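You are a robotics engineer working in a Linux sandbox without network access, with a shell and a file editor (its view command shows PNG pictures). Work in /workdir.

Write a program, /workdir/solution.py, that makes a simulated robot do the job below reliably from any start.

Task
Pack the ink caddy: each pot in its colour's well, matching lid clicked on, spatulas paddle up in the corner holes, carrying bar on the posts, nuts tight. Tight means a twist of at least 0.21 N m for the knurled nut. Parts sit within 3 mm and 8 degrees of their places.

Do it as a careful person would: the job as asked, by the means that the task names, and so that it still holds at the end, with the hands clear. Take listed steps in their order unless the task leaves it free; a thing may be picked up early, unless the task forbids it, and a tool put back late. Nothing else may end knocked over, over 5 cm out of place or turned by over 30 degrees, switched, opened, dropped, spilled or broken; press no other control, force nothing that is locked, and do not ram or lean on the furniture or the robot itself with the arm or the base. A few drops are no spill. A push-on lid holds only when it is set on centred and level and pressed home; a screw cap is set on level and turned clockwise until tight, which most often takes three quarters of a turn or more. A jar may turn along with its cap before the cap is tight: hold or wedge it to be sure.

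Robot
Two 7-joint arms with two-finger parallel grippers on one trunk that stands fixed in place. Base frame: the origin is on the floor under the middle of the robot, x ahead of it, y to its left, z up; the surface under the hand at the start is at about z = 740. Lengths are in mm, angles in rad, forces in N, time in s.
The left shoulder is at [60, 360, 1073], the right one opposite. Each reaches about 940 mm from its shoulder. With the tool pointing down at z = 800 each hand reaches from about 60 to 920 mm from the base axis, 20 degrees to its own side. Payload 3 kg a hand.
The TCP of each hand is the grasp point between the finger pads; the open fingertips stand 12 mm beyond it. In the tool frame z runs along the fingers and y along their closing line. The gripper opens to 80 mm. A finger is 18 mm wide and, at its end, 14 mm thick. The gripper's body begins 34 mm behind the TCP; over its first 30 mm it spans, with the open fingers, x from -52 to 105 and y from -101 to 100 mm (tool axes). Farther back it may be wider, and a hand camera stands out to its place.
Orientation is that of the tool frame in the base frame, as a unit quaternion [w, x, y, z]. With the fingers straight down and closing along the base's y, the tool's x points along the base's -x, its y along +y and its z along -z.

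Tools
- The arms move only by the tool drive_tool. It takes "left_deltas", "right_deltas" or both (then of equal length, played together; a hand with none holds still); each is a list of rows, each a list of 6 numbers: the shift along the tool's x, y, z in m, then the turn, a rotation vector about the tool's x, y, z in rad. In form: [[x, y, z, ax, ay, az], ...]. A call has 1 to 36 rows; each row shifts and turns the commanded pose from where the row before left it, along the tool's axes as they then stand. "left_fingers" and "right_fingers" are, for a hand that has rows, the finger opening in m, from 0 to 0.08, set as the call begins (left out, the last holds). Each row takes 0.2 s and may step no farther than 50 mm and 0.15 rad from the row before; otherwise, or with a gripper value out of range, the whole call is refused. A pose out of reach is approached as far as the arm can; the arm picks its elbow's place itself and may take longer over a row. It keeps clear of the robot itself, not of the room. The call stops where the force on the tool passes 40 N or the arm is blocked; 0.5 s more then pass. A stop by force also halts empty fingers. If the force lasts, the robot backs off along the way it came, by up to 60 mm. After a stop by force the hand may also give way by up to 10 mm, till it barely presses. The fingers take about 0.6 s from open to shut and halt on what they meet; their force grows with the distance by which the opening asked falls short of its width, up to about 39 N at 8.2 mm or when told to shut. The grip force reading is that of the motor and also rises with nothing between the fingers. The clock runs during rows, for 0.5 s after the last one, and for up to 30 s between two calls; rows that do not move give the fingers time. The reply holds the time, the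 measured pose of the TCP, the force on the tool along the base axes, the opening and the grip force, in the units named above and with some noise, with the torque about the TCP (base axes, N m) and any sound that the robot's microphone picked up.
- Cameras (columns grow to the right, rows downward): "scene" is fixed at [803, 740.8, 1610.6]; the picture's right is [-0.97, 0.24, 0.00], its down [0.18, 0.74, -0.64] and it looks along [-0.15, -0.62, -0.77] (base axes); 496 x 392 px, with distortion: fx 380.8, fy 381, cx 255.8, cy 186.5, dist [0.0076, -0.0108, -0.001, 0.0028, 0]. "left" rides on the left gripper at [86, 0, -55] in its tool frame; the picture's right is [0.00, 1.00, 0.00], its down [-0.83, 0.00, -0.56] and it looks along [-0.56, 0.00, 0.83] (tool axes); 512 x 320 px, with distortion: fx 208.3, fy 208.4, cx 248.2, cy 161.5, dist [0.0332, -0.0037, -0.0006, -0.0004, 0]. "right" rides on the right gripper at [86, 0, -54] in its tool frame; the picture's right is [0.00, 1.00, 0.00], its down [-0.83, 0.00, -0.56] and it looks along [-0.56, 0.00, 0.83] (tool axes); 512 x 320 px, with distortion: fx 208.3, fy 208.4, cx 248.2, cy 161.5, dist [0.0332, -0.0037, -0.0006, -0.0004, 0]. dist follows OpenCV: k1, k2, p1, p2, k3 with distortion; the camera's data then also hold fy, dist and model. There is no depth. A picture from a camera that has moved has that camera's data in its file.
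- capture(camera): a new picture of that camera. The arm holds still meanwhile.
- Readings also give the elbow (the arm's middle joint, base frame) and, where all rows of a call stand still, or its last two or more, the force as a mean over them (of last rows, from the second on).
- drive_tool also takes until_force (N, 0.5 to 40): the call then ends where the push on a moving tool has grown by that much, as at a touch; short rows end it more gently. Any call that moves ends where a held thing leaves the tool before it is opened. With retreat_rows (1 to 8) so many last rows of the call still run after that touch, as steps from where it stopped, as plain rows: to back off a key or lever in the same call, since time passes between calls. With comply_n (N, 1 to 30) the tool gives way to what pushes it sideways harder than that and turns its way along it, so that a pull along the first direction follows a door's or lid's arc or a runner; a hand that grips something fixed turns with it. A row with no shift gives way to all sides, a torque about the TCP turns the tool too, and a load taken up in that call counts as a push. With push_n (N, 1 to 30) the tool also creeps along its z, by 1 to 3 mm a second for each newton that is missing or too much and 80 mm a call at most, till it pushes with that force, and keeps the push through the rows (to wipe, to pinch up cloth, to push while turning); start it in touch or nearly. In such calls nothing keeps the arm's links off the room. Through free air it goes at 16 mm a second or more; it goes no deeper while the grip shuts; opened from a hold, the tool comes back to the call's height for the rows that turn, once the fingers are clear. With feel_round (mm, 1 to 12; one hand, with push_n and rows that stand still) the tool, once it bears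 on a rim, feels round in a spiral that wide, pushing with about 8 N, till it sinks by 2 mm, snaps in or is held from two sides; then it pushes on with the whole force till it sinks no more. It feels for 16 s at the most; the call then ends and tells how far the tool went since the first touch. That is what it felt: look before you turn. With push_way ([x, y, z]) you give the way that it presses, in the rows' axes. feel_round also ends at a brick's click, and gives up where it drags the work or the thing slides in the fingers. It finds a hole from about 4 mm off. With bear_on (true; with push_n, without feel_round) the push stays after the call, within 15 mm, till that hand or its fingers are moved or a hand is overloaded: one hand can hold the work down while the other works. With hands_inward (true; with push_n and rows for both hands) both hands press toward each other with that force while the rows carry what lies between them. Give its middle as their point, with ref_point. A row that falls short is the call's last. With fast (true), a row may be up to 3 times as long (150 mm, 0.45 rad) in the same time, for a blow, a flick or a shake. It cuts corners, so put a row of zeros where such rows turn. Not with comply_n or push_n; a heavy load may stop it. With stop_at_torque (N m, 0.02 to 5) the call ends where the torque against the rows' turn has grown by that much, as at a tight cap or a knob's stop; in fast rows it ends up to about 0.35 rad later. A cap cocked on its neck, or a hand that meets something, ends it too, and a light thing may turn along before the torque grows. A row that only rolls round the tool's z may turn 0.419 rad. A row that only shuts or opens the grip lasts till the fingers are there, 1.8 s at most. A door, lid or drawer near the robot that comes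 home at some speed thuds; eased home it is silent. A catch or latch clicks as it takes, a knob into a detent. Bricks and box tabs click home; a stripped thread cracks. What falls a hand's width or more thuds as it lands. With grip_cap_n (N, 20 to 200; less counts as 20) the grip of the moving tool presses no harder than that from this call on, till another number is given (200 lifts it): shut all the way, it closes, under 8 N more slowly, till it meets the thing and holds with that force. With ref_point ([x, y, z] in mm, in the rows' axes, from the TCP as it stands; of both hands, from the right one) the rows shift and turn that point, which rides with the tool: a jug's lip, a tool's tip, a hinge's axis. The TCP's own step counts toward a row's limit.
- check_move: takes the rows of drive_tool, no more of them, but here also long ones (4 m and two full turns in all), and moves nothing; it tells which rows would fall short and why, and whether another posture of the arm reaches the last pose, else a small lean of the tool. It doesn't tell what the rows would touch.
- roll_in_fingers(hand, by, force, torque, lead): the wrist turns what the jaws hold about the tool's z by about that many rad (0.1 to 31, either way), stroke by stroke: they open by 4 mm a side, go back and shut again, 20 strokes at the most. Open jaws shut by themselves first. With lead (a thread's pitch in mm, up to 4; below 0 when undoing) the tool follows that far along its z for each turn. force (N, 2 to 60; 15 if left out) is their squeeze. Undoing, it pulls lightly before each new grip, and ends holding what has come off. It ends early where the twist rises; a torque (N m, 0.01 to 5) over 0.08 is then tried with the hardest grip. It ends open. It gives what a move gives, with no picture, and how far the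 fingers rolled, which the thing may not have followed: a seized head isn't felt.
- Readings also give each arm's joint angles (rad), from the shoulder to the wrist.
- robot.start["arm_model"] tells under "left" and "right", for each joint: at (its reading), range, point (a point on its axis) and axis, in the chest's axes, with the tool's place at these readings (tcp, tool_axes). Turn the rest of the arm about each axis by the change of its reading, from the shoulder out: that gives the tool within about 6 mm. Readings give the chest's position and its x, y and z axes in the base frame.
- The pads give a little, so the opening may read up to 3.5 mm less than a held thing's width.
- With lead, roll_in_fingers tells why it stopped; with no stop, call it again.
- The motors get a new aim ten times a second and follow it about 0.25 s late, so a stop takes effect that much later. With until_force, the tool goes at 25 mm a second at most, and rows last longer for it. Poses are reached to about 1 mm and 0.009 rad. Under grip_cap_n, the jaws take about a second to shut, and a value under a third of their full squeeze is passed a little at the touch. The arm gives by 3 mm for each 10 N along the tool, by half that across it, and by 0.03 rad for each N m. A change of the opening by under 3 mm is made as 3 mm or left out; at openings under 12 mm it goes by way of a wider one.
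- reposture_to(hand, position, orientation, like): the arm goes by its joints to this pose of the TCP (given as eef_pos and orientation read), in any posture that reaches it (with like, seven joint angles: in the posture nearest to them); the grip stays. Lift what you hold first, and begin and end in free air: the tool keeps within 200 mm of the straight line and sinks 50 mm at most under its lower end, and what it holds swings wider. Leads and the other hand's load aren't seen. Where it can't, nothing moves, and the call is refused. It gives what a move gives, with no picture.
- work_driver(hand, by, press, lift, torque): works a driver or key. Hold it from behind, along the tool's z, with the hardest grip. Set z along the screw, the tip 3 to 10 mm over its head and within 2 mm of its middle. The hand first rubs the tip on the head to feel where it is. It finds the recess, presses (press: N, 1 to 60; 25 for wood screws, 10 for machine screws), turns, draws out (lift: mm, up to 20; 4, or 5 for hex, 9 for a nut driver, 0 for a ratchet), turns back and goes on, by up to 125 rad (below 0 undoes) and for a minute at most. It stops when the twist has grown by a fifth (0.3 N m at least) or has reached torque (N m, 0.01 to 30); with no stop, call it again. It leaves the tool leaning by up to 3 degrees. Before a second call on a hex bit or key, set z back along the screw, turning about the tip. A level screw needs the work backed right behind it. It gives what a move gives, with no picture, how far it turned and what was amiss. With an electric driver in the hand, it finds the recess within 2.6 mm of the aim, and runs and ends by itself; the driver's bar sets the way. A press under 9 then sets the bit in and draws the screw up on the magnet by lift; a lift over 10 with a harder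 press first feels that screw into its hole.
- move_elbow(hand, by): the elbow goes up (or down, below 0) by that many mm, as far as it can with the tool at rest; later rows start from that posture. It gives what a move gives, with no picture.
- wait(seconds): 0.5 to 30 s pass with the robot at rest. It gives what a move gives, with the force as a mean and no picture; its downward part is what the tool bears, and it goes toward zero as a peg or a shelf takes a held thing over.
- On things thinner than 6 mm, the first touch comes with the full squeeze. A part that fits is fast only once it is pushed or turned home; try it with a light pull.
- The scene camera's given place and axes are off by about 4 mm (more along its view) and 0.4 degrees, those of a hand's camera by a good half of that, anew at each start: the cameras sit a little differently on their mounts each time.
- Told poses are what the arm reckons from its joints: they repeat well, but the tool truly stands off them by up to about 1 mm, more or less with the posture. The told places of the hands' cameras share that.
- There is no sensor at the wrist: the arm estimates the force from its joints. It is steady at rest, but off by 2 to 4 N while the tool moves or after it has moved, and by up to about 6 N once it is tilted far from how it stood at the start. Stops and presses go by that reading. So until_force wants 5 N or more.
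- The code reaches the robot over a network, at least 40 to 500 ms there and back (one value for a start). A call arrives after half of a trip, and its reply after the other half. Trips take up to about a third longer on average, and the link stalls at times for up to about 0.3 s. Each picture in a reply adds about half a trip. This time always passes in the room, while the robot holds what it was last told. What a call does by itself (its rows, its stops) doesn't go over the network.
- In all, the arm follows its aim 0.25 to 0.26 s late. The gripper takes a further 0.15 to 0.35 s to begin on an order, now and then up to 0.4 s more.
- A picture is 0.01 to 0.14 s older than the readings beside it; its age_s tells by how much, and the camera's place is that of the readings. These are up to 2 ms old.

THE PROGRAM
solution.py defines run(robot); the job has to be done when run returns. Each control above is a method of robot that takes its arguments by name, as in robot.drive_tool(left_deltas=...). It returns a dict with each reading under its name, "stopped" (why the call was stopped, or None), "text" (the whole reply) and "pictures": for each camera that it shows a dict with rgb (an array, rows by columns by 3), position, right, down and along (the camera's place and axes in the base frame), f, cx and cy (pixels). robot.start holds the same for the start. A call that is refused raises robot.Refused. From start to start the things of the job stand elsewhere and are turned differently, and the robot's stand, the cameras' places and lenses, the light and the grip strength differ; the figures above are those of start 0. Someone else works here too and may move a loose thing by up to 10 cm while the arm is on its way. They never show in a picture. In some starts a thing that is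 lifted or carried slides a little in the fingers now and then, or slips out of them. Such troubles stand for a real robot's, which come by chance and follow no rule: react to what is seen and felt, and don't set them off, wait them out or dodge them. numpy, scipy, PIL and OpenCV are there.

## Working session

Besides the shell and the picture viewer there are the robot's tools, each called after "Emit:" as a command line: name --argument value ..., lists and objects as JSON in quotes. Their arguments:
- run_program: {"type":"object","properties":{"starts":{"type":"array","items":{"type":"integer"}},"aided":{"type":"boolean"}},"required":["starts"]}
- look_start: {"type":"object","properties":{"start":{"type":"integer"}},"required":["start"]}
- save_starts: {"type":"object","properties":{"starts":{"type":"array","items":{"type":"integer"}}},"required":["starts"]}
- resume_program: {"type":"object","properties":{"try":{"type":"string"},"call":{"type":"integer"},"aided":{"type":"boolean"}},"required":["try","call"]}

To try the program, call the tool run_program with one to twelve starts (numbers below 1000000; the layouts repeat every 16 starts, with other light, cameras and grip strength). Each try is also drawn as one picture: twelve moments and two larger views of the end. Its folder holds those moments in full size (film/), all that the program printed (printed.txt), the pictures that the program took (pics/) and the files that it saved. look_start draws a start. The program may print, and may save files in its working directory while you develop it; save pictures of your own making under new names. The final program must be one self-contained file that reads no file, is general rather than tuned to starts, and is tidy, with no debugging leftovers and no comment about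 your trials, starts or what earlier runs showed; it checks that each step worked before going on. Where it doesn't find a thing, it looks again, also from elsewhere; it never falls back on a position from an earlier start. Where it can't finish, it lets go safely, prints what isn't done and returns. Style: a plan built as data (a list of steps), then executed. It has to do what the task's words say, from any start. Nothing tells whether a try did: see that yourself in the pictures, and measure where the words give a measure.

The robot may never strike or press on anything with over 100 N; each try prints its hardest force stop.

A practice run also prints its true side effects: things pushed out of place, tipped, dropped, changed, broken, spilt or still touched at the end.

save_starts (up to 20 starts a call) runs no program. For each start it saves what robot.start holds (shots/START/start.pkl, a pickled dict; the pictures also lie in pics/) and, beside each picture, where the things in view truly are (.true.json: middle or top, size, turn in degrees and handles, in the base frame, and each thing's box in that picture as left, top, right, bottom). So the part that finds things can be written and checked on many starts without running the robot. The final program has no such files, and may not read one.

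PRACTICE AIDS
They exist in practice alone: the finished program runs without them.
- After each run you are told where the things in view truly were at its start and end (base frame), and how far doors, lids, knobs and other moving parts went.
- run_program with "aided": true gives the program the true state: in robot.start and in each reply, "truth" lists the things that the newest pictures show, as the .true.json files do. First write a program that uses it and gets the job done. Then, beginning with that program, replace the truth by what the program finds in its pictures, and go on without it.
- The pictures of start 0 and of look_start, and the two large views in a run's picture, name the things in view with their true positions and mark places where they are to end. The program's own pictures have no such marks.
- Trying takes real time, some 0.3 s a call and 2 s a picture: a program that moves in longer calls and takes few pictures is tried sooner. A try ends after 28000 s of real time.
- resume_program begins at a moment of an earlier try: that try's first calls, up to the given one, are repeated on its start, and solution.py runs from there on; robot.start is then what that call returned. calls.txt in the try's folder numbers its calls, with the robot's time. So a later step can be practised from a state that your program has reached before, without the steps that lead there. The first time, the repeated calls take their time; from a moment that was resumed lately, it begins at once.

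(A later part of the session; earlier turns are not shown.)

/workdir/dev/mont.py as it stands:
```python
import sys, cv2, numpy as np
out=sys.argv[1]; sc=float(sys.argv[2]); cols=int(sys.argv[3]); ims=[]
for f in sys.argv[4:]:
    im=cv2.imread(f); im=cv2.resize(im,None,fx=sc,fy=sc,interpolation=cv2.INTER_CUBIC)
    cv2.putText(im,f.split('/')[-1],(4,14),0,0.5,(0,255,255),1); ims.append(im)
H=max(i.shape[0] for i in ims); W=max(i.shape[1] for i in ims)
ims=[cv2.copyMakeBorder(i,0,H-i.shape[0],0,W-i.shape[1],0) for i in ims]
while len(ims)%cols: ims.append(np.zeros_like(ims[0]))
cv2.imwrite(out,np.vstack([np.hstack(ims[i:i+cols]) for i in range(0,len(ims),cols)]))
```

View /workdir/view/a.png

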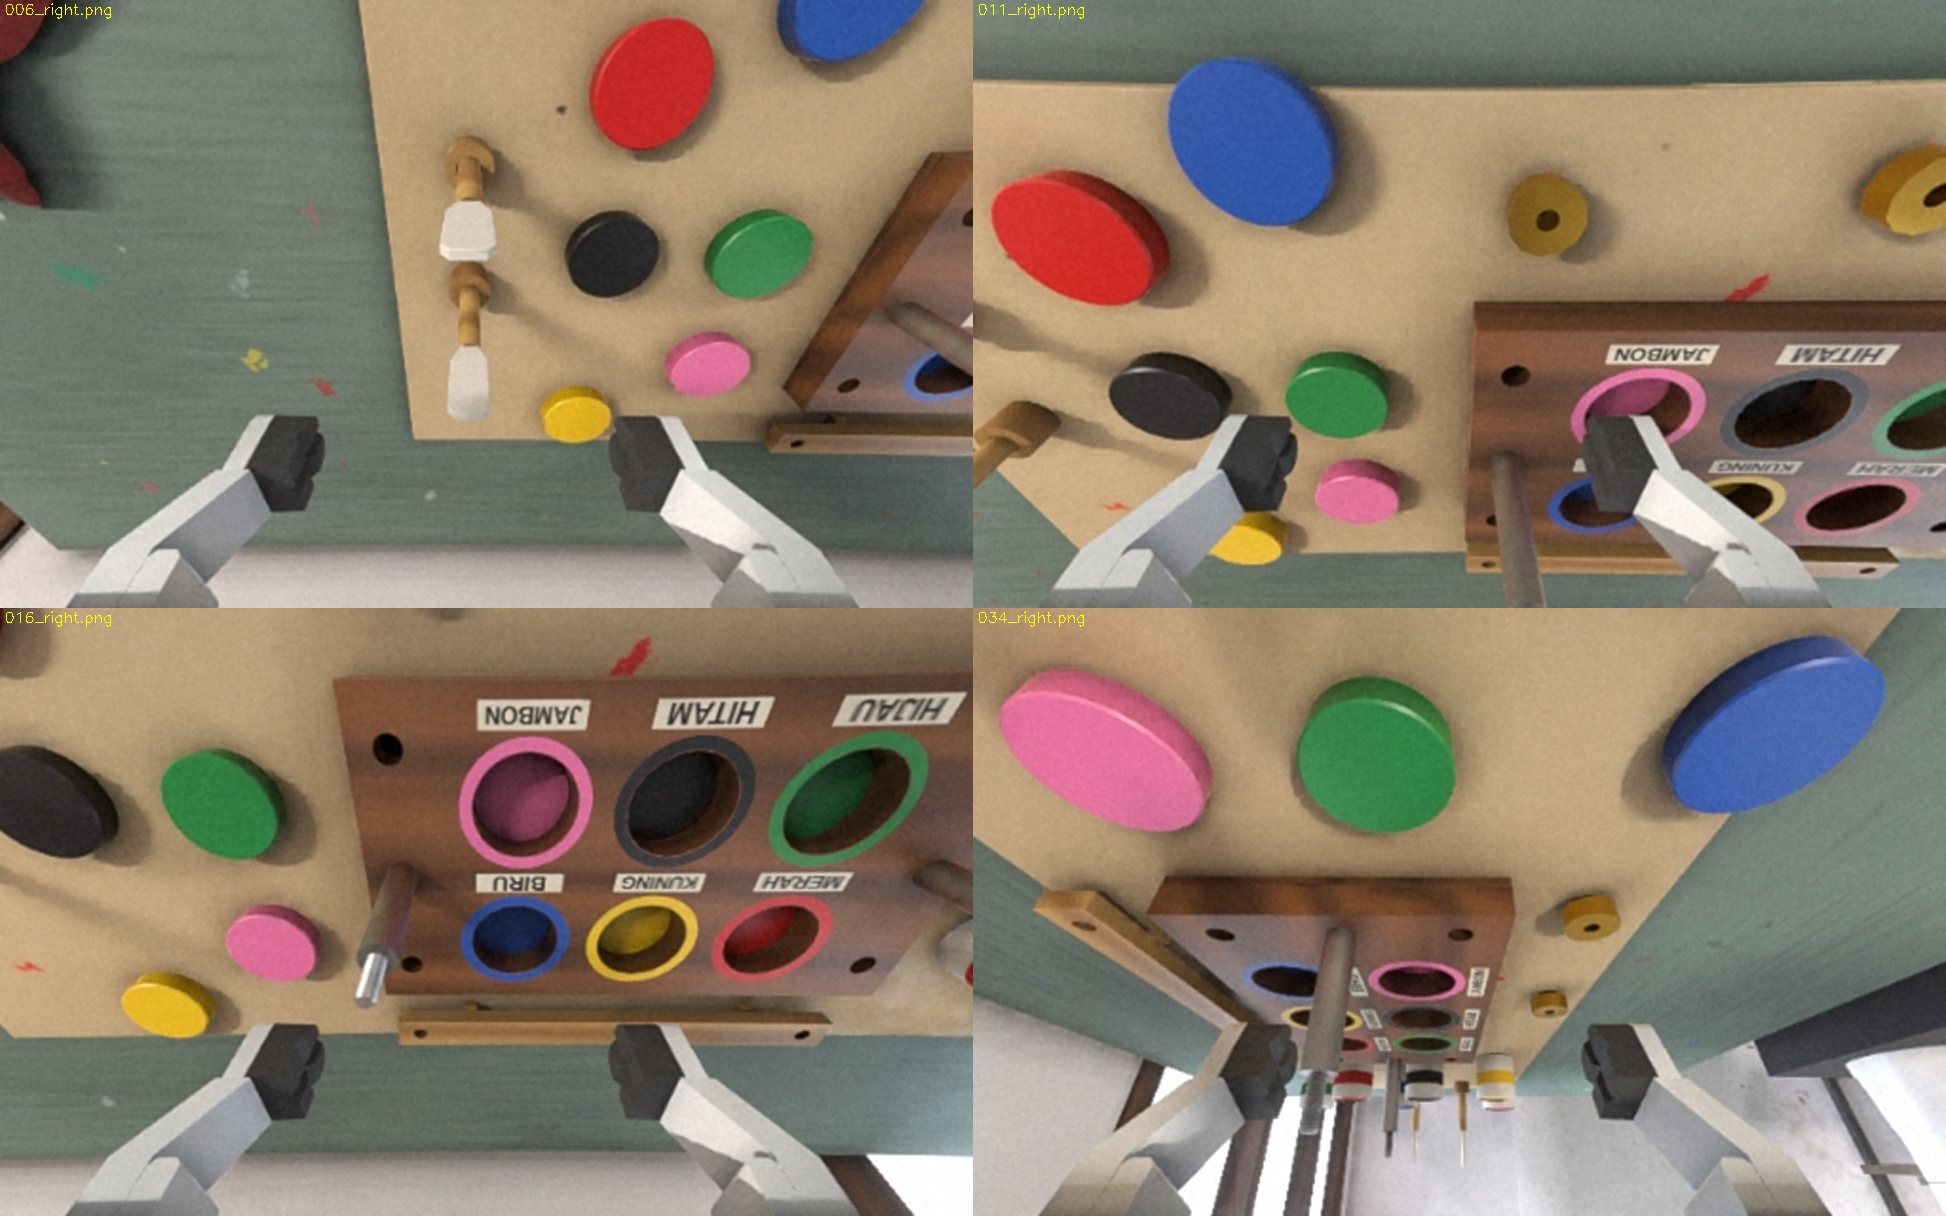

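View /workdir/view/b.png

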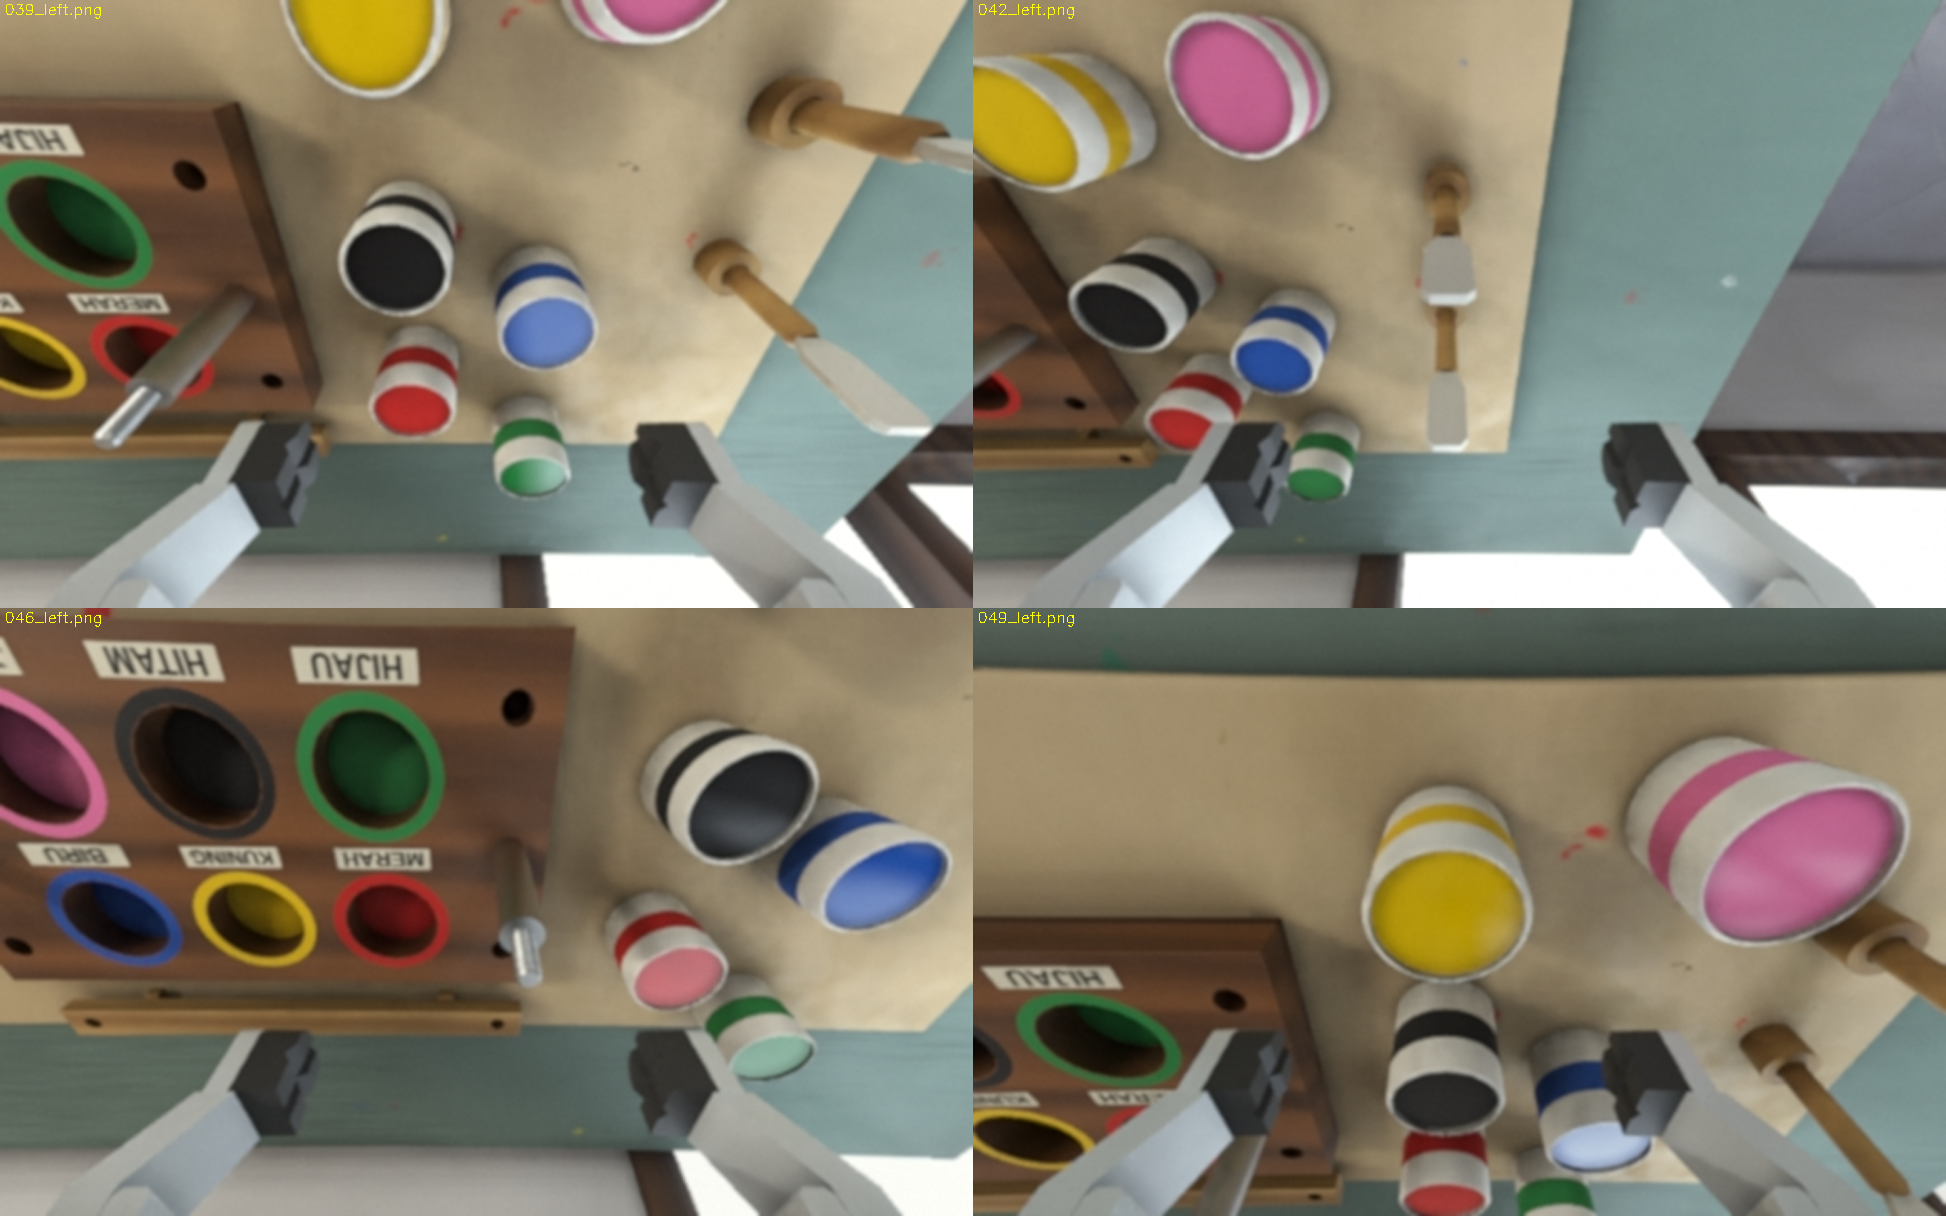

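```bash
cd /workdir; cat > dev/cam.py <<'E'
import numpy as np, cv2, json
class Cam:
    def __init__(s,d,rgb=None):
        s.p=np.array(d['position'],float); s.R=np.array([d['right'],d['down'],d['along']],float).T
        u,_,vt=np.linalg.svd(s.R); s.R=u@vt
        s.K=np.array([[d['f'],0,d['cx']],[0,d['fy'],d['cy']],[0,0,1.]]); s.D=np.array(d['dist'],float); s.rgb=d.get('rgb',rgb)
    def project(s,P):
        Q=(np.asarray(P,float)-s.p)@s.R; x=Q[...,0]/Q[...,2]; y=Q[...,1]/Q[...,2]; k1,k2,p1,p2,k3=s.D; r=x*x+y*y
        g=1+k1*r+k2*r*r+k3*r**3
        return np.stack([s.K[0,0]*(x*g+2*p1*x*y+p2*(r+2*x*x))+s.K[0,2], s.K[1,1]*(y*g+p1*(r+2*y*y)+2*p2*x*y)+s.K[1,2]],-1)
    def ray(s,uv):
        n=cv2.undistortPoints(np.array(uv,float).reshape(-1,1,2),s.K,s.D).reshape(-1,2); d=np.c_[n,np.ones(len(n))]@s.R.T
        return d/np.linalg.norm(d,axis=1,keepdims=True)
    def on_z(s,uv,z):
        d=s.ray(uv); return s.p+d*((z-s.p[2])/d[:,2])[:,None]
    def ortho(s,x0,x1,y0,y1,z,res=0.5):
        X,Y=np.meshgrid(np.arange(x0,x1,res),np.arange(y0,y1,res),indexing='ij'); uv=s.project(np.stack([X,Y,np.full_like(X,z)],-1)).astype(np.float32)
        return cv2.remap(s.rgb,uv[...,0],uv[...,1],cv2.INTER_CUBIC)
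def load(f): return Cam(json.load(open(f.replace('.png','.json'))),cv2.imread(f)[...,::-1].copy())
def tri(obs):
    A=np.zeros((3,3)); b=np.zeros(3)
    for c,uv in obs:
        d=c.ray([uv])[0]; M=np.eye(3)-np.outer(d,d); A+=M; b+=M@c.p
    P=np.linalg.solve(A,b); return P,[np.round(c.project(P)-uv,1) for c,uv in obs]
E
cat > /tmp/a.py <<'E'
import sys; sys.path.insert(0,'dev')
from cam import *
np.set_printoptions(precision=1,suppress=True)
P='runs/003_start0/pics/'
c={k:load(P+k+'.png') for k in ['006_right','011_right','016_right','034_right','039_left','042_left','046_left','049_left']}
off={'006_right':(0,0),'011_right':(973,0),'016_right':(0,608),'034_right':(973,608),'039_left':(0,0),'042_left':(973,0),'046_left':(0,608),'049_left':(973,608)}
def T(name,**o):
    obs=[]
    for k,uv in o.items():
        k=[x for x in c if x.startswith(k[1:])][0]; obs.append((c[k],(np.array(uv)-off[k]+0.5)/1.9-0.5))
    print(name,*tri(obs))
T('hole near right',_011=(1515,376),_016=(388,749),_034=(1460,934))
T('hole far right',_006=(848,385),_016=(411,964),_034=(1219,934))
T('hole near left',_039=(189,175),_046=(517,707),_049=(1229,1000))
T('hole far left',_039=(272,381),_016=(862,965),_049=(1291,1152),_042=(1075,403))
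T('bar hole R',_006=(797,442),_016=(420,1033),_034=(1085,926))
T('bar hole L',_016=(802,1034),_046=(497,1024),_042=(1126,458))
T('nut1',_011=(1547,220),_034=(1592,928))
T('stud R top',_016=(366,998),_034=(1310,1131))
T('shoulder R',_016=(375,958),_034=(1320,1072))
T('stud L top',_039=(108,440),_046=(529,980))
T('shoulder L',_039=(148,394),_046=(522,933))
T('pink well',_016=(525,802),_034=(1416,980),_011=(1640,412))
T('green well',_016=(848,798),_046=(370,766),_049=(1099,1040))
T('yellow well',_016=(642,938),_046=(254,918))
T('spat L2 top',_039=(902,431),_042=(1447,446))
T('spat L2 neck',_039=(803,341),_042=(1446,372))
T('stand L2 top',_039=(733,271),_049=(1783,1057))
E
python3 /tmp/a.py
```

```text
hole near right [689.9 -25.6 774.6] [array([1.7, 1.7]), array([-1.1, -1.5]), array([-0.3, -1.3])]
hole far right [812.3 -26.2 773.9] [array([3.3, 0.2]), array([-0.4, -0.3]), array([-2.2, -2.3])]
hole near left [686.4 246.5 777.9] [array([ 0.2, -0.1]), array([-0.1, -0. ]), array([-0.1,  0.2])]
hole far left [814.4 243.4 774.5] [array([-0.5, -0. ]), array([1.5, 1.1]), array([-1. , -1.2]), array([ 1.4, -0. ])]
bar hole R [880.4 -25.9 769. ] [array([3. , 0.3]), array([-0.1, -0.6]), array([-3.7, -2.3])]
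bar hole L [883.9 244.9 769.5] [array([1.7, 1.5]), array([-1.6, -0.8]), array([ 1.2, -0.6])]
nut1 [618.7 -20.9 768.2] [array([1.3, 2. ]), array([ 1.3, -1.1])]
stud R top [749.4 -24.1 862.6] [array([ 0. , -0.1]), array([-0.1,  0.1])]
shoulder R [749.4 -25.2 841.8] [array([ 0.1, -0.8]), array([-0.6,  0.5])]
stud L top [749.3 246.8 867.4] [array([-0. ,  0.7]), array([-0.1, -0.7])]
shoulder L [747.8 246.7 847. ] [array([-0.1, -0.7]), array([0.1, 0.7])]
pink well [714.4  35.9 773.3] [array([0.4, 0.4]), array([ 0.8, -0.8]), array([0.1, 1.2])]
green well [712.2 181.9 774.6] [array([ 2.5, -1.3]), array([-1.7,  2.4]), array([ 1.5, -1.7])]
yellow well [792.3 108.  775.1] [array([ 0., -0.]), array([-0.,  0.])]
spat L2 top [739.4 505.6 869.3] [array([-0.3, -0.9]), array([0. , 0.7])]
spat L2 neck [739.  505.3 824.8] [array([-0.2, -0.9]), array([0.1, 0.7])]
stand L2 top [741.9 511.3 762.5] [array([-0.5,  0.2]), array([ 0.6, -0.1])]
```

```bash
cd /workdir; cat > dev/base0.py <<'E'
import numpy as np, cv2, time, pickle
from scipy.spatial.transform import Rotation as Rot
np.set_printoptions(suppress=True,linewidth=200)
def quat_R(q): return Rot.from_quat([q[1],q[2],q[3],q[0]]).as_matrix()
DOWN=np.diag([-1.,1,-1])
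def down(yaw=0,pitch=0,roll=0): return Rot.from_euler('z',yaw,degrees=True).as_matrix()@Rot.from_euler('y',pitch,degrees=True).as_matrix()@Rot.from_euler('x',roll,degrees=True).as_matrix()@DOWN
class Rig:
    def __init__(s,robot):
        s.robot=robot; s.last=dict(robot.start); s.log=[]; s.cmd={h:s.pose(h) for h in ('left','right')}
    def pose(s,h): return np.array(s.last[h+'_eef_pos'],float), quat_R(s.last[h+'_orientation'])
    def sync(s,h): s.cmd[h]=s.pose(h)
    def rows(s,p0,R0,p,R,step=40,turn=0.13):
        rv=Rot.from_matrix(R0.T@R).as_rotvec(); n=max(1,int(np.ceil(max(np.linalg.norm(p-p0)/step,np.linalg.norm(rv)/turn))))
        out=[]; Rc=R0
        for i in range(n):
            out.append(list(Rc.T@(p-p0)/n/1000)+list(rv/n)); Rc=Rc@Rot.from_rotvec(rv/n).as_matrix()
        return out
    def extra(s):
        return [l for l in s.last['text'].split('\n') if not l.startswith(('left_','right_','t:','chest','left joints','right joints','truth'))]
    def show(s,h,tag=''):
        p,R=s.cmd[h]; p1,R1=s.pose(h)
        print(tag,h,'t',s.last['t'],'at',np.round(p1,1),'err',np.round(p1-p,1),np.round(Rot.from_matrix(R1@R.T).as_rotvec(),3),'F',s.last[h+'_contact_force'],'M',s.last[h+'_moment'],'open',s.last[h+'_opening'],s.last[h+'_gripper_force'],'stop',s.last['stopped'],s.extra())
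    def move(s,h,p,R=None,fingers=None,step=40,turn=0.13,hold=0,tag='',**kw):
        p0,R0=s.cmd[h]; p=np.array(p,float); R=R0 if R is None else R
        rows=s.rows(p0,R0,p,R,step,turn)+[[0]*6]*hold
        while rows:
            a={h+'_deltas':[[float(x) for x in r] for r in rows[:36]]}; rows=rows[36:]
            if fingers is not None: a[h+'_fingers']=fingers/1000
            s.last=s.robot.drive_tool(**a,**kw)
            if s.last['stopped']: break
        s.cmd[h]=(p,R); s.show(h,tag)
        if s.last['stopped'] or np.linalg.norm(s.pose(h)[0]-p)>5: s.sync(h)
        return s.last
    def by(s,h,d,**kw): return s.move(h,s.cmd[h][0]+np.array(d,float),**kw)
    def snap(s,c,tag=''):
        r=s.robot.capture(camera=c); s.log.append({**s.last,**r,'cam':c,'tag':tag}); return r
    def save(s): pickle.dump(s.log,open('log.pkl','wb'))
E
cat dev/base0.py > solution.py; cat >> solution.py <<'E'
def run(robot):
    g=Rig(robot)
    bar=[t for t in robot.start['truth'] if 'bar' in t['name']][0]['centre']; cx,cy=bar[0]-132,bar[1]
    g.move('left',[400,560,1050],down()); g.move('right',[400,-560,1050],down()); g.snap('scene')
    for h,sg in (('left',1),('right',-1)):
        for dx,dy,z,yaw,pitch in [(-15,0,960,0,0),(-15,0,900,0,0),(0,60,900,0,0),(0,-60,900,0,0),(0,-40,900,-0,-25),(-120,0,920,0,-20),(40,0,960,0,30),(0,50,900,-80,0),(0,60,960,-80,0),(0,0,910,-40,0),(0,0,910,40,0),(0,-50,900,90,0),(0,-60,960,90,0),(0,0,910,135,0),(10,0,900,180,0),(10,0,950,180,0),(0,0,950,90,0),(0,0,950,0,0)]:
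            if pitch==-25: z=940
            g.move(h,[cx+dx,cy+dy,z],down(yaw,pitch)); g.by(h,[0,0,0],hold=1); g.snap(h,'cal')
        for o in (60,40,20,5,0,80):
            g.by(h,[0,0,0],fingers=o,hold=4); g.snap(h,'fing')
        g.move(h,[400,560*sg,1050],down())
    # one hand seen by the other
    g.move('left',[560,130,1000],down(0))
    g.move('right',[560,-190,930],down(90,-40)); g.snap('right','hand')
    g.move('left',[560,130,1000],down(90)); g.snap('right','hand')
    g.move('left',[560,130,1000],down(180)); g.snap('right','hand')
    g.move('left',[560,130,1000],down(90))
    g.move('left',[560,130,1000],down(0))
    g.move('left',[560,130,1000],down(-80)); g.snap('right','hand')
    g.save()
E
```

```text
(no output)
```

Emit:
run_program --starts '[6]' --aided true

```text
start 6: the program ran to its end; ended at 204 s after 148 calls; force stops 0; side effects: none; picture: runs/004_start6/film.png
truly, at the start (base frame, mm): red ink pot middle [698.0, 273.0, 777.0], turned 48.0 degrees; yellow ink pot middle [531.0, 235.0, 777.0], turned -90.0 degrees; blue ink pot middle [510.0, 135.0, 777.0], turned 81.0 degrees; green ink pot middle [614.0, 322.0, 777.0], turned -136.0 degrees; black ink pot middle [621.0, 235.0, 777.0], turned -90.0 degrees; pink ink pot middle [531.0, 320.0, 777.0], turned -90.0 degrees; pot spatula middle [566.0, 405.0, 810.0], turned -90.0 degrees; pot spatula middle [641.0, 405.0, 810.0], turned -90.0 degrees; pot spatula middle [566.0, -390.0, 810.0], turned -90.0 degrees; pot spatula middle [641.0, -390.0, 810.0], turned -90.0 degrees; carrying bar middle [783.0, 10.0, 765.0], turned -90.0 degrees; red lid middle [501.0, -303.0, 758.0], turned -120.0 degrees; yellow lid middle [711.0, -303.0, 758.0], turned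 -90.0 degrees; blue lid middle [500.0, -197.0, 758.0], turned 101.0 degrees; green lid middle [621.0, -215.0, 758.0], turned -90.0 degrees; black lid middle [595.0, -304.0, 758.0], turned 89.0 degrees
truly, at the end (base frame, mm): red ink pot middle [698.0, 273.0, 777.0], turned 48.0 degrees; yellow ink pot middle [531.0, 235.0, 777.0], turned -90.0 degrees; blue ink pot middle [510.0, 135.0, 777.0], turned 81.0 degrees; green ink pot middle [614.0, 322.0, 777.0], turned -136.0 degrees; black ink pot middle [621.0, 235.0, 777.0], turned -90.0 degrees; pink ink pot middle [531.0, 320.0, 777.0], turned -90.0 degrees; pot spatula middle [566.0, 405.0, 810.0], turned -90.0 degrees; pot spatula middle [641.0, 405.0, 810.0], turned -90.0 degrees; pot spatula middle [566.0, -390.0, 810.0], turned -90.0 degrees; pot spatula middle [641.0, -390.0, 810.0], turned -90.0 degrees; carrying bar middle [783.0, 10.0, 765.0], turned -90.0 degrees; red lid middle [501.0, -303.0, 758.0], turned -120.0 degrees; yellow lid middle [711.0, -303.0, 758.0], turned -90.0 degrees; blue lid middle [500.0, -197.0, 758.0], turned 101.0 degrees; green lid middle [621.0, -215.0, 758.0], turned -90.0 degrees; black lid middle [595.0, -304.0, 758.0], turned 89.0 degrees
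10.5 951.7] err [0.4 0.5 1.7] [ 0.002 -0.006 -0.004] F [-0.6, 1.2, -1.1] M [0.04, -0.06, 0.1] open 80.0 0.1 stop None []
 right t 158.8 at [651.3  10.6 951.6] err [0.3 0.6 1.6] [ 0.    -0.006  0.002] F [-0.5, 1.4, -0.8] M [-0.01, -0.1, 0.04] open 80.0 0.1 stop None []
 right t 161.3 at [651.3  10.6 951.6] err [0.3 0.6 1.6] [ 0.    -0.006 -0.008] F [0.1, 1.9, -0.4] M [-0.17, 0.12, -0.07] open 60.1 0.0 stop None []
 right t 163.7 at [651.3  10.6 951.7] err [0.3 0.6 1.7] [ 0.    -0.006 -0.008] F [0.0, 1.8, -0.4] M [-0.15, 0.12, -0.05] open 39.9 0.0 stop None []
 right t 166.0 at [651.3  10.6 951.6] err [0.3 0.6 1.6] [ 0.    -0.006 -0.008] F [0.1, 1.8, -0.4] M [-0.15, 0.13, -0.05] open 19.9 0.0 stop None []
 right t 168.6 at [651.3  10.6 951.7] err [0.3 0.6 1.7] [ 0.    -0.006 -0.008] F [0.2, 1.7, -0.3] M [-0.14, 0.13, -0.06] open 4.0 0.1 stop None []
 right t 170.8 at [651.3  10.6 951.6] err [0.3 0.6 1.6] [ 0.    -0.006 -0.008] F [0.2, 1.7, -0.5] M [-0.15, 0.13, -0.06] open 0.0 31.2 stop None []
 right t 173.6 at [651.3  10.6 951.6] err [0.3 0.6 1.6] [ 0.    -0.006 -0.008] F [0.1, 1.8, -0.5] M [-0.16, 0.13, -0.06] open 80.0 0.2 stop None []
 right t 178.0 at [ 396.  -557.7 1052.6] err [-4.   2.3  2.6] [ 0.    -0.002 -0.004] F [0.6, 2.6, 1.0] M [-0.16, 0.22, -0.02] open 80.0 0.2 stop None []
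 left t 182.0 at [558.9 130.5 999.3] err [-1.1  0.5 -0.7] [0.004 0.    0.004] F [1.0, 0.2, 1.2] M [-0.08, 0.04, -0.12] open 79.8 0.2 stop None []
 right t 186.3 at [ 561.2 -191.1  928.6] err [ 1.2 -1.1 -1.4] [-0.001 -0.002  0.001] F [-0.3, 0.7, -1.3] M [0.33, 0.27, -0.17] open 80.0 0.1 stop None []
 left t 190.8 at [558.6 131.  999.8] err [-1.4  1.  -0.2] [ 0.003 -0.     0.003] F [0.1, -1.1, 2.2] M [0.03, -0.02, -0.07] open 79.8 0.1 stop None []
 left t 193.6 at [558.5 133.1 999.8] err [-1.5  3.1 -0.2] [ 0.002  0.004 -0.674] F [0.7, -0.2, 0.5] M [0.17, 0.23, -0.1] open 79.8 0.1 stop None ['left hand out of reach, approached as far as the arm can: row 8 (row 8: joint 2, 7 at its end (1 is at the shoulder); short by 2.0 mm and 0.07 rad)']
 left t 197.4 at [558.1 132.6 999.7] err [-1.9  2.6 -0.3] [-0.003  0.006 -0.679] F [-0.6, 0.3, 0.3] M [0.0, -0.12, -0.03] open 79.8 0.0 stop None []
 left t 200.8 at [558.4 132.3 999.4] err [-1.6  2.3 -0.6] [ 0.     0.008 -0.679] F [0.4, -0.2, 0.0] M [-0.05, 0.1, 0.09] open 79.8 0.0 stop None []
 left t 203.7 at [558.5 133.  999.7] err [-1.5  3.  -0.3] [-0.001  0.009 -0.68 ] F [0.3, 0.0, 1.8] M [0.0, 0.12, -0.15] open 79.8 0.0 stop None []
```

```bash
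cd /workdir; cut -c1-125 runs/004_start6/printed.txt | awk 'NR%2==0' | head -48; grep -n "reach\|short\|clear" runs/004_start6/printed.txt | cut -c1-400; ls runs/004_start6/pics | grep png | tr '\n' ' '
```

```text
 right t 5.4 at [ 399.3 -560.  1049.9] err [-0.7  0.  -0.1] [0.002 0.    0.006] F [-0.1, 1.5, -1.0] M [0.0, 0.04, 0.04] open 
 left t 10.9 at [636.4   9.7 960.2] err [ 0.4 -0.3  0.2] [0.    0.    0.002] F [0.1, -0.7, 1.2] M [0.05, 0.05, 0.03] open 80.
 left t 13.5 at [636.7  10.1 900.1] err [0.7 0.1 0.1] [0.    0.    0.002] F [-0.5, 0.7, 1.7] M [0.02, -0.01, -0.09] open 80.0
 left t 16.2 at [651.5  69.8 899.8] err [ 0.5 -0.2 -0.2] [0.    0.    0.002] F [0.9, 0.7, 0.3] M [-0.14, 0.22, -0.03] open 80
 left t 20.7 at [650.8 -49.8 899.3] err [-0.2  0.2 -0.7] [0.    0.    0.002] F [-0.6, 1.3, 1.3] M [-0.1, -0.11, -0.06] open 8
 left t 23.8 at [651.3 -30.4 939.9] err [ 0.3 -0.4 -0.1] [ 0.001  0.003 -0.006] F [0.2, 0.9, 1.0] M [-0.05, 0.14, -0.03] open
 left t 27.1 at [531.9  10.3 920.3] err [0.9 0.3 0.3] [ 0.003 -0.003 -0.004] F [1.3, -0.5, 0.2] M [0.05, 0.0, -0.07] open 80.
 left t 31.2 at [678.8  10.5 957.5] err [ 0.  -0.3  0.1] [0. 0. 0.] F [1.4, 0.0, 2.1] M [-0.14, -0.03, 0.03] open 80.0 0.2 st
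 left t 36.0 at [651.4  59.4 899.5] err [ 0.4 -0.6 -0.5] [-0.003 -0.     0.004] F [1.6, -1.4, 1.0] M [0.1, 0.25, 0.02] open 8
 left t 38.7 at [651.4  69.4 959.4] err [ 0.4 -0.6 -0.6] [-0.003 -0.     0.004] F [0.5, 0.1, 0.8] M [-0.07, -0.1, -0.04] open
 left t 42.2 at [650.8   8.7 909.4] err [-0.2 -1.3 -0.6] [-0.002  0.005  0.   ] F [-0.5, 0.1, 1.0] M [0.01, -0.03, 0.06] open
 left t 46.9 at [651.3   9.1 909.9] err [ 0.3 -0.9 -0.1] [-0.005  0.002 -0.004] F [-0.5, -0.2, 0.2] M [-0.12, -0.1, -0.03] op
 left t 50.6 at [651.6 -40.9 900.2] err [ 0.6 -0.9  0.2] [-0.004  0.001  0.   ] F [0.5, -0.4, 1.1] M [-0.01, 0.08, -0.02] ope
 left t 53.3 at [651.2 -50.7 959.7] err [ 0.2 -0.7 -0.3] [-0.004  0.001  0.   ] F [-0.6, 0.2, -0.2] M [0.04, 0.01, 0.02] open
 left t 58.4 at [651.4  -9.6 925.7] err [ 0.5 -0.8  0. ] [-0.001 -0.002  0.   ] F [0.0, 0.6, 2.0] M [0.04, -0.11, -0.03] open
 left t 60.9 at [651.4  -9.6 925.7] err [0. 0. 0.] [0. 0. 0.] F [0.0, 0.6, 1.8] M [0.05, -0.11, -0.04] open 80.0 0.1 stop Non
 left t 63.5 at [651.4  -9.6 925.7] err [ 0.  -0.1  0. ] [0. 0. 0.] F [-0.2, 0.6, 2.0] M [0.05, -0.12, -0.04] open 80.0 0.1 s
 left t 66.9 at [650.5  10.4 950. ] err [-0.5  0.4  0. ] [0.004 0.004 0.003] F [-0.1, 0.9, -0.8] M [-0.07, -0.15, 0.13] open 
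 left t 71.8 at [650.5  10.  950.1] err [-0.5  0.   0.1] [0.004 0.    0.004] F [-0.2, -1.3, 2.0] M [0.23, -0.07, -0.12] open 
 left t 76.9 at [650.5  10.  950.1] err [-0.5  0.   0.1] [0.004 0.    0.004] F [0.0, -1.2, 2.0] M [0.22, -0.05, -0.12] open 3
 left t 82.0 at [650.5  10.  950.1] err [-0.5  0.   0.1] [0.004 0.    0.004] F [-0.1, -1.3, 1.9] M [0.24, -0.07, -0.11] open 
 left t 87.0 at [650.5  10.  950.1] err [-0.5  0.   0.1] [0.004 0.    0.004] F [0.0, -1.3, 1.9] M [0.23, -0.05, -0.13] open 7
 right t 96.2 at [637.9   9.1 960.4] err [ 1.9 -0.9  0.4] [-0.004  0.    -0.006] F [0.4, 0.6, 0.7] M [0.11, -0.02, 0.1] open 
 right t 99.0 at [637.    9.1 900. ] err [ 1.  -0.9  0. ] [ 0.    -0.002 -0.004] F [0.3, 0.9, -0.3] M [-0.04, 0.2, 0.03] open
 right t 101.8 at [652.3  68.3 900.5] err [ 1.3 -1.7  0.5] [-0.002 -0.002 -0.006] F [-0.7, 1.3, -0.6] M [0.03, -0.06, -0.01] 
 right t 104.7 at [651.  -50.6 899.5] err [ 0.  -0.6 -0.5] [ 0.004 -0.002 -0.002] F [0.1, 2.4, 1.2] M [-0.22, 0.13, 0.03] ope
 right t 107.8 at [651.7 -30.8 940.1] err [ 0.7 -0.8  0.1] [ 0.001 -0.003 -0.006] F [-0.1, 0.6, -0.9] M [-0.01, -0.14, -0.04]
 right t 111.0 at [531.4   9.3 920.3] err [ 0.4 -0.7  0.3] [-0.002 -0.003 -0.   ] F [0.4, 0.3, 0.1] M [0.01, 0.1, 0.04] open 
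 right t 115.1 at [674.9   8.7 955.4] err [-16.1  -1.3  -4.6] [ 0.003 -0.092  0.003] F [0.1, 0.6, 0.4] M [0.06, 0.11, 0.07] o
 right t 119.8 at [651.8  60.2 900.2] err [0.8 0.2 0.2] [ 0.    -0.006 -0.012] F [0.7, 1.5, -0.4] M [-0.12, 0.16, 0.14] open 
 right t 122.5 at [651.6  70.1 960.2] err [0.6 0.1 0.2] [ 0.    -0.006 -0.008] F [-0.2, 0.5, -0.6] M [0.04, 0.03, 0.03] open 
 right t 126.2 at [651.   10.1 910.4] err [0.  0.1 0.4] [-0.006 -0.004 -0.006] F [0.4, 1.9, 0.5] M [-0.2, 0.11, 0.17] open 80
 right t 130.7 at [651.5  10.  910.6] err [0.5 0.  0.6] [-0.006 -0.006 -0.002] F [0.3, 1.1, -0.3] M [-0.09, 0.14, -0.03] open
 right t 134.6 at [650.8 -39.7 900.5] err [-0.2  0.3  0.5] [-0.003 -0.003 -0.007] F [-0.5, 1.8, 1.1] M [-0.14, 0.07, 0.0] ope
 right t 137.3 at [650.4 -49.3 960.5] err [-0.6  0.7  0.5] [-0.003 -0.003 -0.007] F [0.6, 1.2, -0.3] M [-0.04, 0.21, 0.08] op
 right t 141.1 at [651.4  10.5 911.4] err [0.4 0.5 1.4] [-0.006  0.    -0.005] F [0.7, -0.1, 0.5] M [0.01, 0.27, -0.04] open 
 right t 144.9 at [661.   10.2 901.3] err [0.  0.2 1.3] [-0.    -0.002 -0.006] F [0.3, 0.6, 0.5] M [-0.02, -0.01, 0.15] open 
 right t 147.6 at [660.9  10.  950.9] err [-0.1  0.   0.9] [-0.    -0.002 -0.006] F [0.9, 1.5, -0.6] M [-0.1, 0.18, 0.0] open
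 right t 152.6 at [650.9  10.7 951.5] err [-0.1  0.7  1.5] [-0.006  0.    -0.006] F [1.1, 0.9, 0.3] M [-0.13, 0.22, 0.04] ope
 right t 157.6 at [651.4  10.5 951.7] err [0.4 0.5 1.7] [ 0.002 -0.006 -0.004] F [-0.6, 1.2, -1.1] M [0.04, -0.06, 0.1] open 
 right t 161.3 at [651.3  10.6 951.6] err [0.3 0.6 1.6] [ 0.    -0.006 -0.008] F [0.1, 1.9, -0.4] M [-0.17, 0.12, -0.07] open
 right t 166.0 at [651.3  10.6 951.6] err [0.3 0.6 1.6] [ 0.    -0.006 -0.008] F [0.1, 1.8, -0.4] M [-0.15, 0.13, -0.05] open
 right t 170.8 at [651.3  10.6 951.6] err [0.3 0.6 1.6] [ 0.    -0.006 -0.008] F [0.2, 1.7, -0.5] M [-0.15, 0.13, -0.06] open
 right t 178.0 at [ 396.  -557.7 1052.6] err [-4.   2.3  2.6] [ 0.    -0.002 -0.004] F [0.6, 2.6, 1.0] M [-0.16, 0.22, -0.02]
 right t 186.3 at [ 561.2 -191.1  928.6] err [ 1.2 -1.1 -1.4] [-0.001 -0.002  0.001] F [-0.3, 0.7, -1.3] M [0.33, 0.27, -0.17
 left t 193.6 at [558.5 133.1 999.8] err [-1.5  3.1 -0.2] [ 0.002  0.004 -0.674] F [0.7, -0.2, 0.5] M [0.17, 0.23, -0.1] open
 left t 200.8 at [558.4 132.3 999.4] err [-1.6  2.3 -0.6] [ 0.     0.008 -0.679] F [0.4, -0.2, 0.0] M [-0.05, 0.1, 0.09] open
15: left t 30.1 at [678.8  10.8 957.4] err [-12.2   0.8  -2.6] [ 0.004 -0.064 -0.001] F [1.1, 0.0, 2.0] M [-0.14, -0.03, 0.02] open 80.0 0.0 stop None ['left hand out of reach, approached as far as the arm can: row 7 (row 7: the arm is stretched; short by 13.0 mm and 0.07 rad)']
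29: left t 56.4 at [650.9  -8.8 925.7] err [ -0.1 -18.8  15.7] [-0.003 -0.003 -0.25 ] F [1.3, -0.5, 1.2] M [0.09, 0.0, -0.04] open 80.0 0.0 stop None ['left hand out of reach, approached as far as the arm can: row 6 (row 6: joint 7 at its end (1 is at the shoulder); short by 11.0 mm and 0.105 rad)']
31: left t 59.7 at [651.4  -9.6 925.7] err [ -9.6 -19.6  25.7] [-0.002 -0.006 -1.036] F [-0.1, 0.7, 2.2] M [0.05, -0.11, -0.04] open 80.0 0.0 stop None ['left hand out of reach, approached as far as the arm can: row 1 (row 1: joint 7 at its end (1 is at the shoulder); short by 4.0 mm and 0.122 rad)']
33: left t 62.3 at [651.4  -9.5 925.7] err [ -9.6 -19.5 -24.3] [-0.002 -0.006 -1.036] F [-0.1, 0.7, 2.0] M [0.04, -0.11, -0.04] open 80.0 0.1 stop None ['left hand out of reach, approached as far as the arm can: row 1 (row 1: joint 7 at its end (1 is at the shoulder); short by 4.0 mm and 0.122 rad)']
58: right t 115.1 at [674.9   8.7 955.4] err [-16.1  -1.3  -4.6] [ 0.003 -0.092  0.003] F [0.1, 0.6, 0.4] M [0.06, 0.11, 0.07] open 80.0 0.1 stop None ['right hand out of reach, approached as far as the arm can: row 7 (row 7: the arm is stretched; short by 18.0 mm and 0.087 rad)']
92: left t 193.6 at [558.5 133.1 999.8] err [-1.5  3.1 -0.2] [ 0.002  0.004 -0.674] F [0.7, -0.2, 0.5] M [0.17, 0.23, -0.1] open 79.8 0.1 stop None ['left hand out of reach, approached as far as the arm can: row 8 (row 8: joint 2, 7 at its end (1 is at the shoulder); short by 2.0 mm and 0.07 rad)']
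000_left.png 000_right.png 000_scene.png 004_scene.png 008_left.png 011_left.png 015_left.png 018_left.png 022_left.png 025_left.png 029_left.png 033_left.png 036_left.png 040_left.png 044_left.png 047_left.png 051_left.png 055_left.png 058_left.png 062_left.png 065_left.png 069_left.png 071_left.png 074_left.png 076_left.png 079_left.png 081_left.png 084_left.png 090_right.png 093_right.png 097_right.png 100_right.png 104_right.png 107_right.png 111_right.png 114_right.png 118_right.png 121_right.png 125_right.png 129_right.png 132_right.png 136_right.png 139_right.png 142_right.png 146_right.png 149_right.png 152_right.png 154_right.png 156_right.png 158_right.png 161_right.png 163_right.png 168_right.png 170_right.png 173_right.png 177_right.png 
```

```bash
cd /workdir; P=runs/004_start6/pics; python3 dev/mont.py view/a.png 1.9 2 $P/168_right.png $P/170_right.png $P/173_right.png $P/177_right.png;  python3 dev/mont.py view/b.png 1.0 4 $P/008_left.png $P/022_left.png $P/025_left.png $P/033_left.png $P/044_left.png $P/047_left.png $P/074_left.png $P/081_left.png $P/093_right.png $P/111_right.png $P/132_right.png $P/136_right.png
```

```text
(no output)
```

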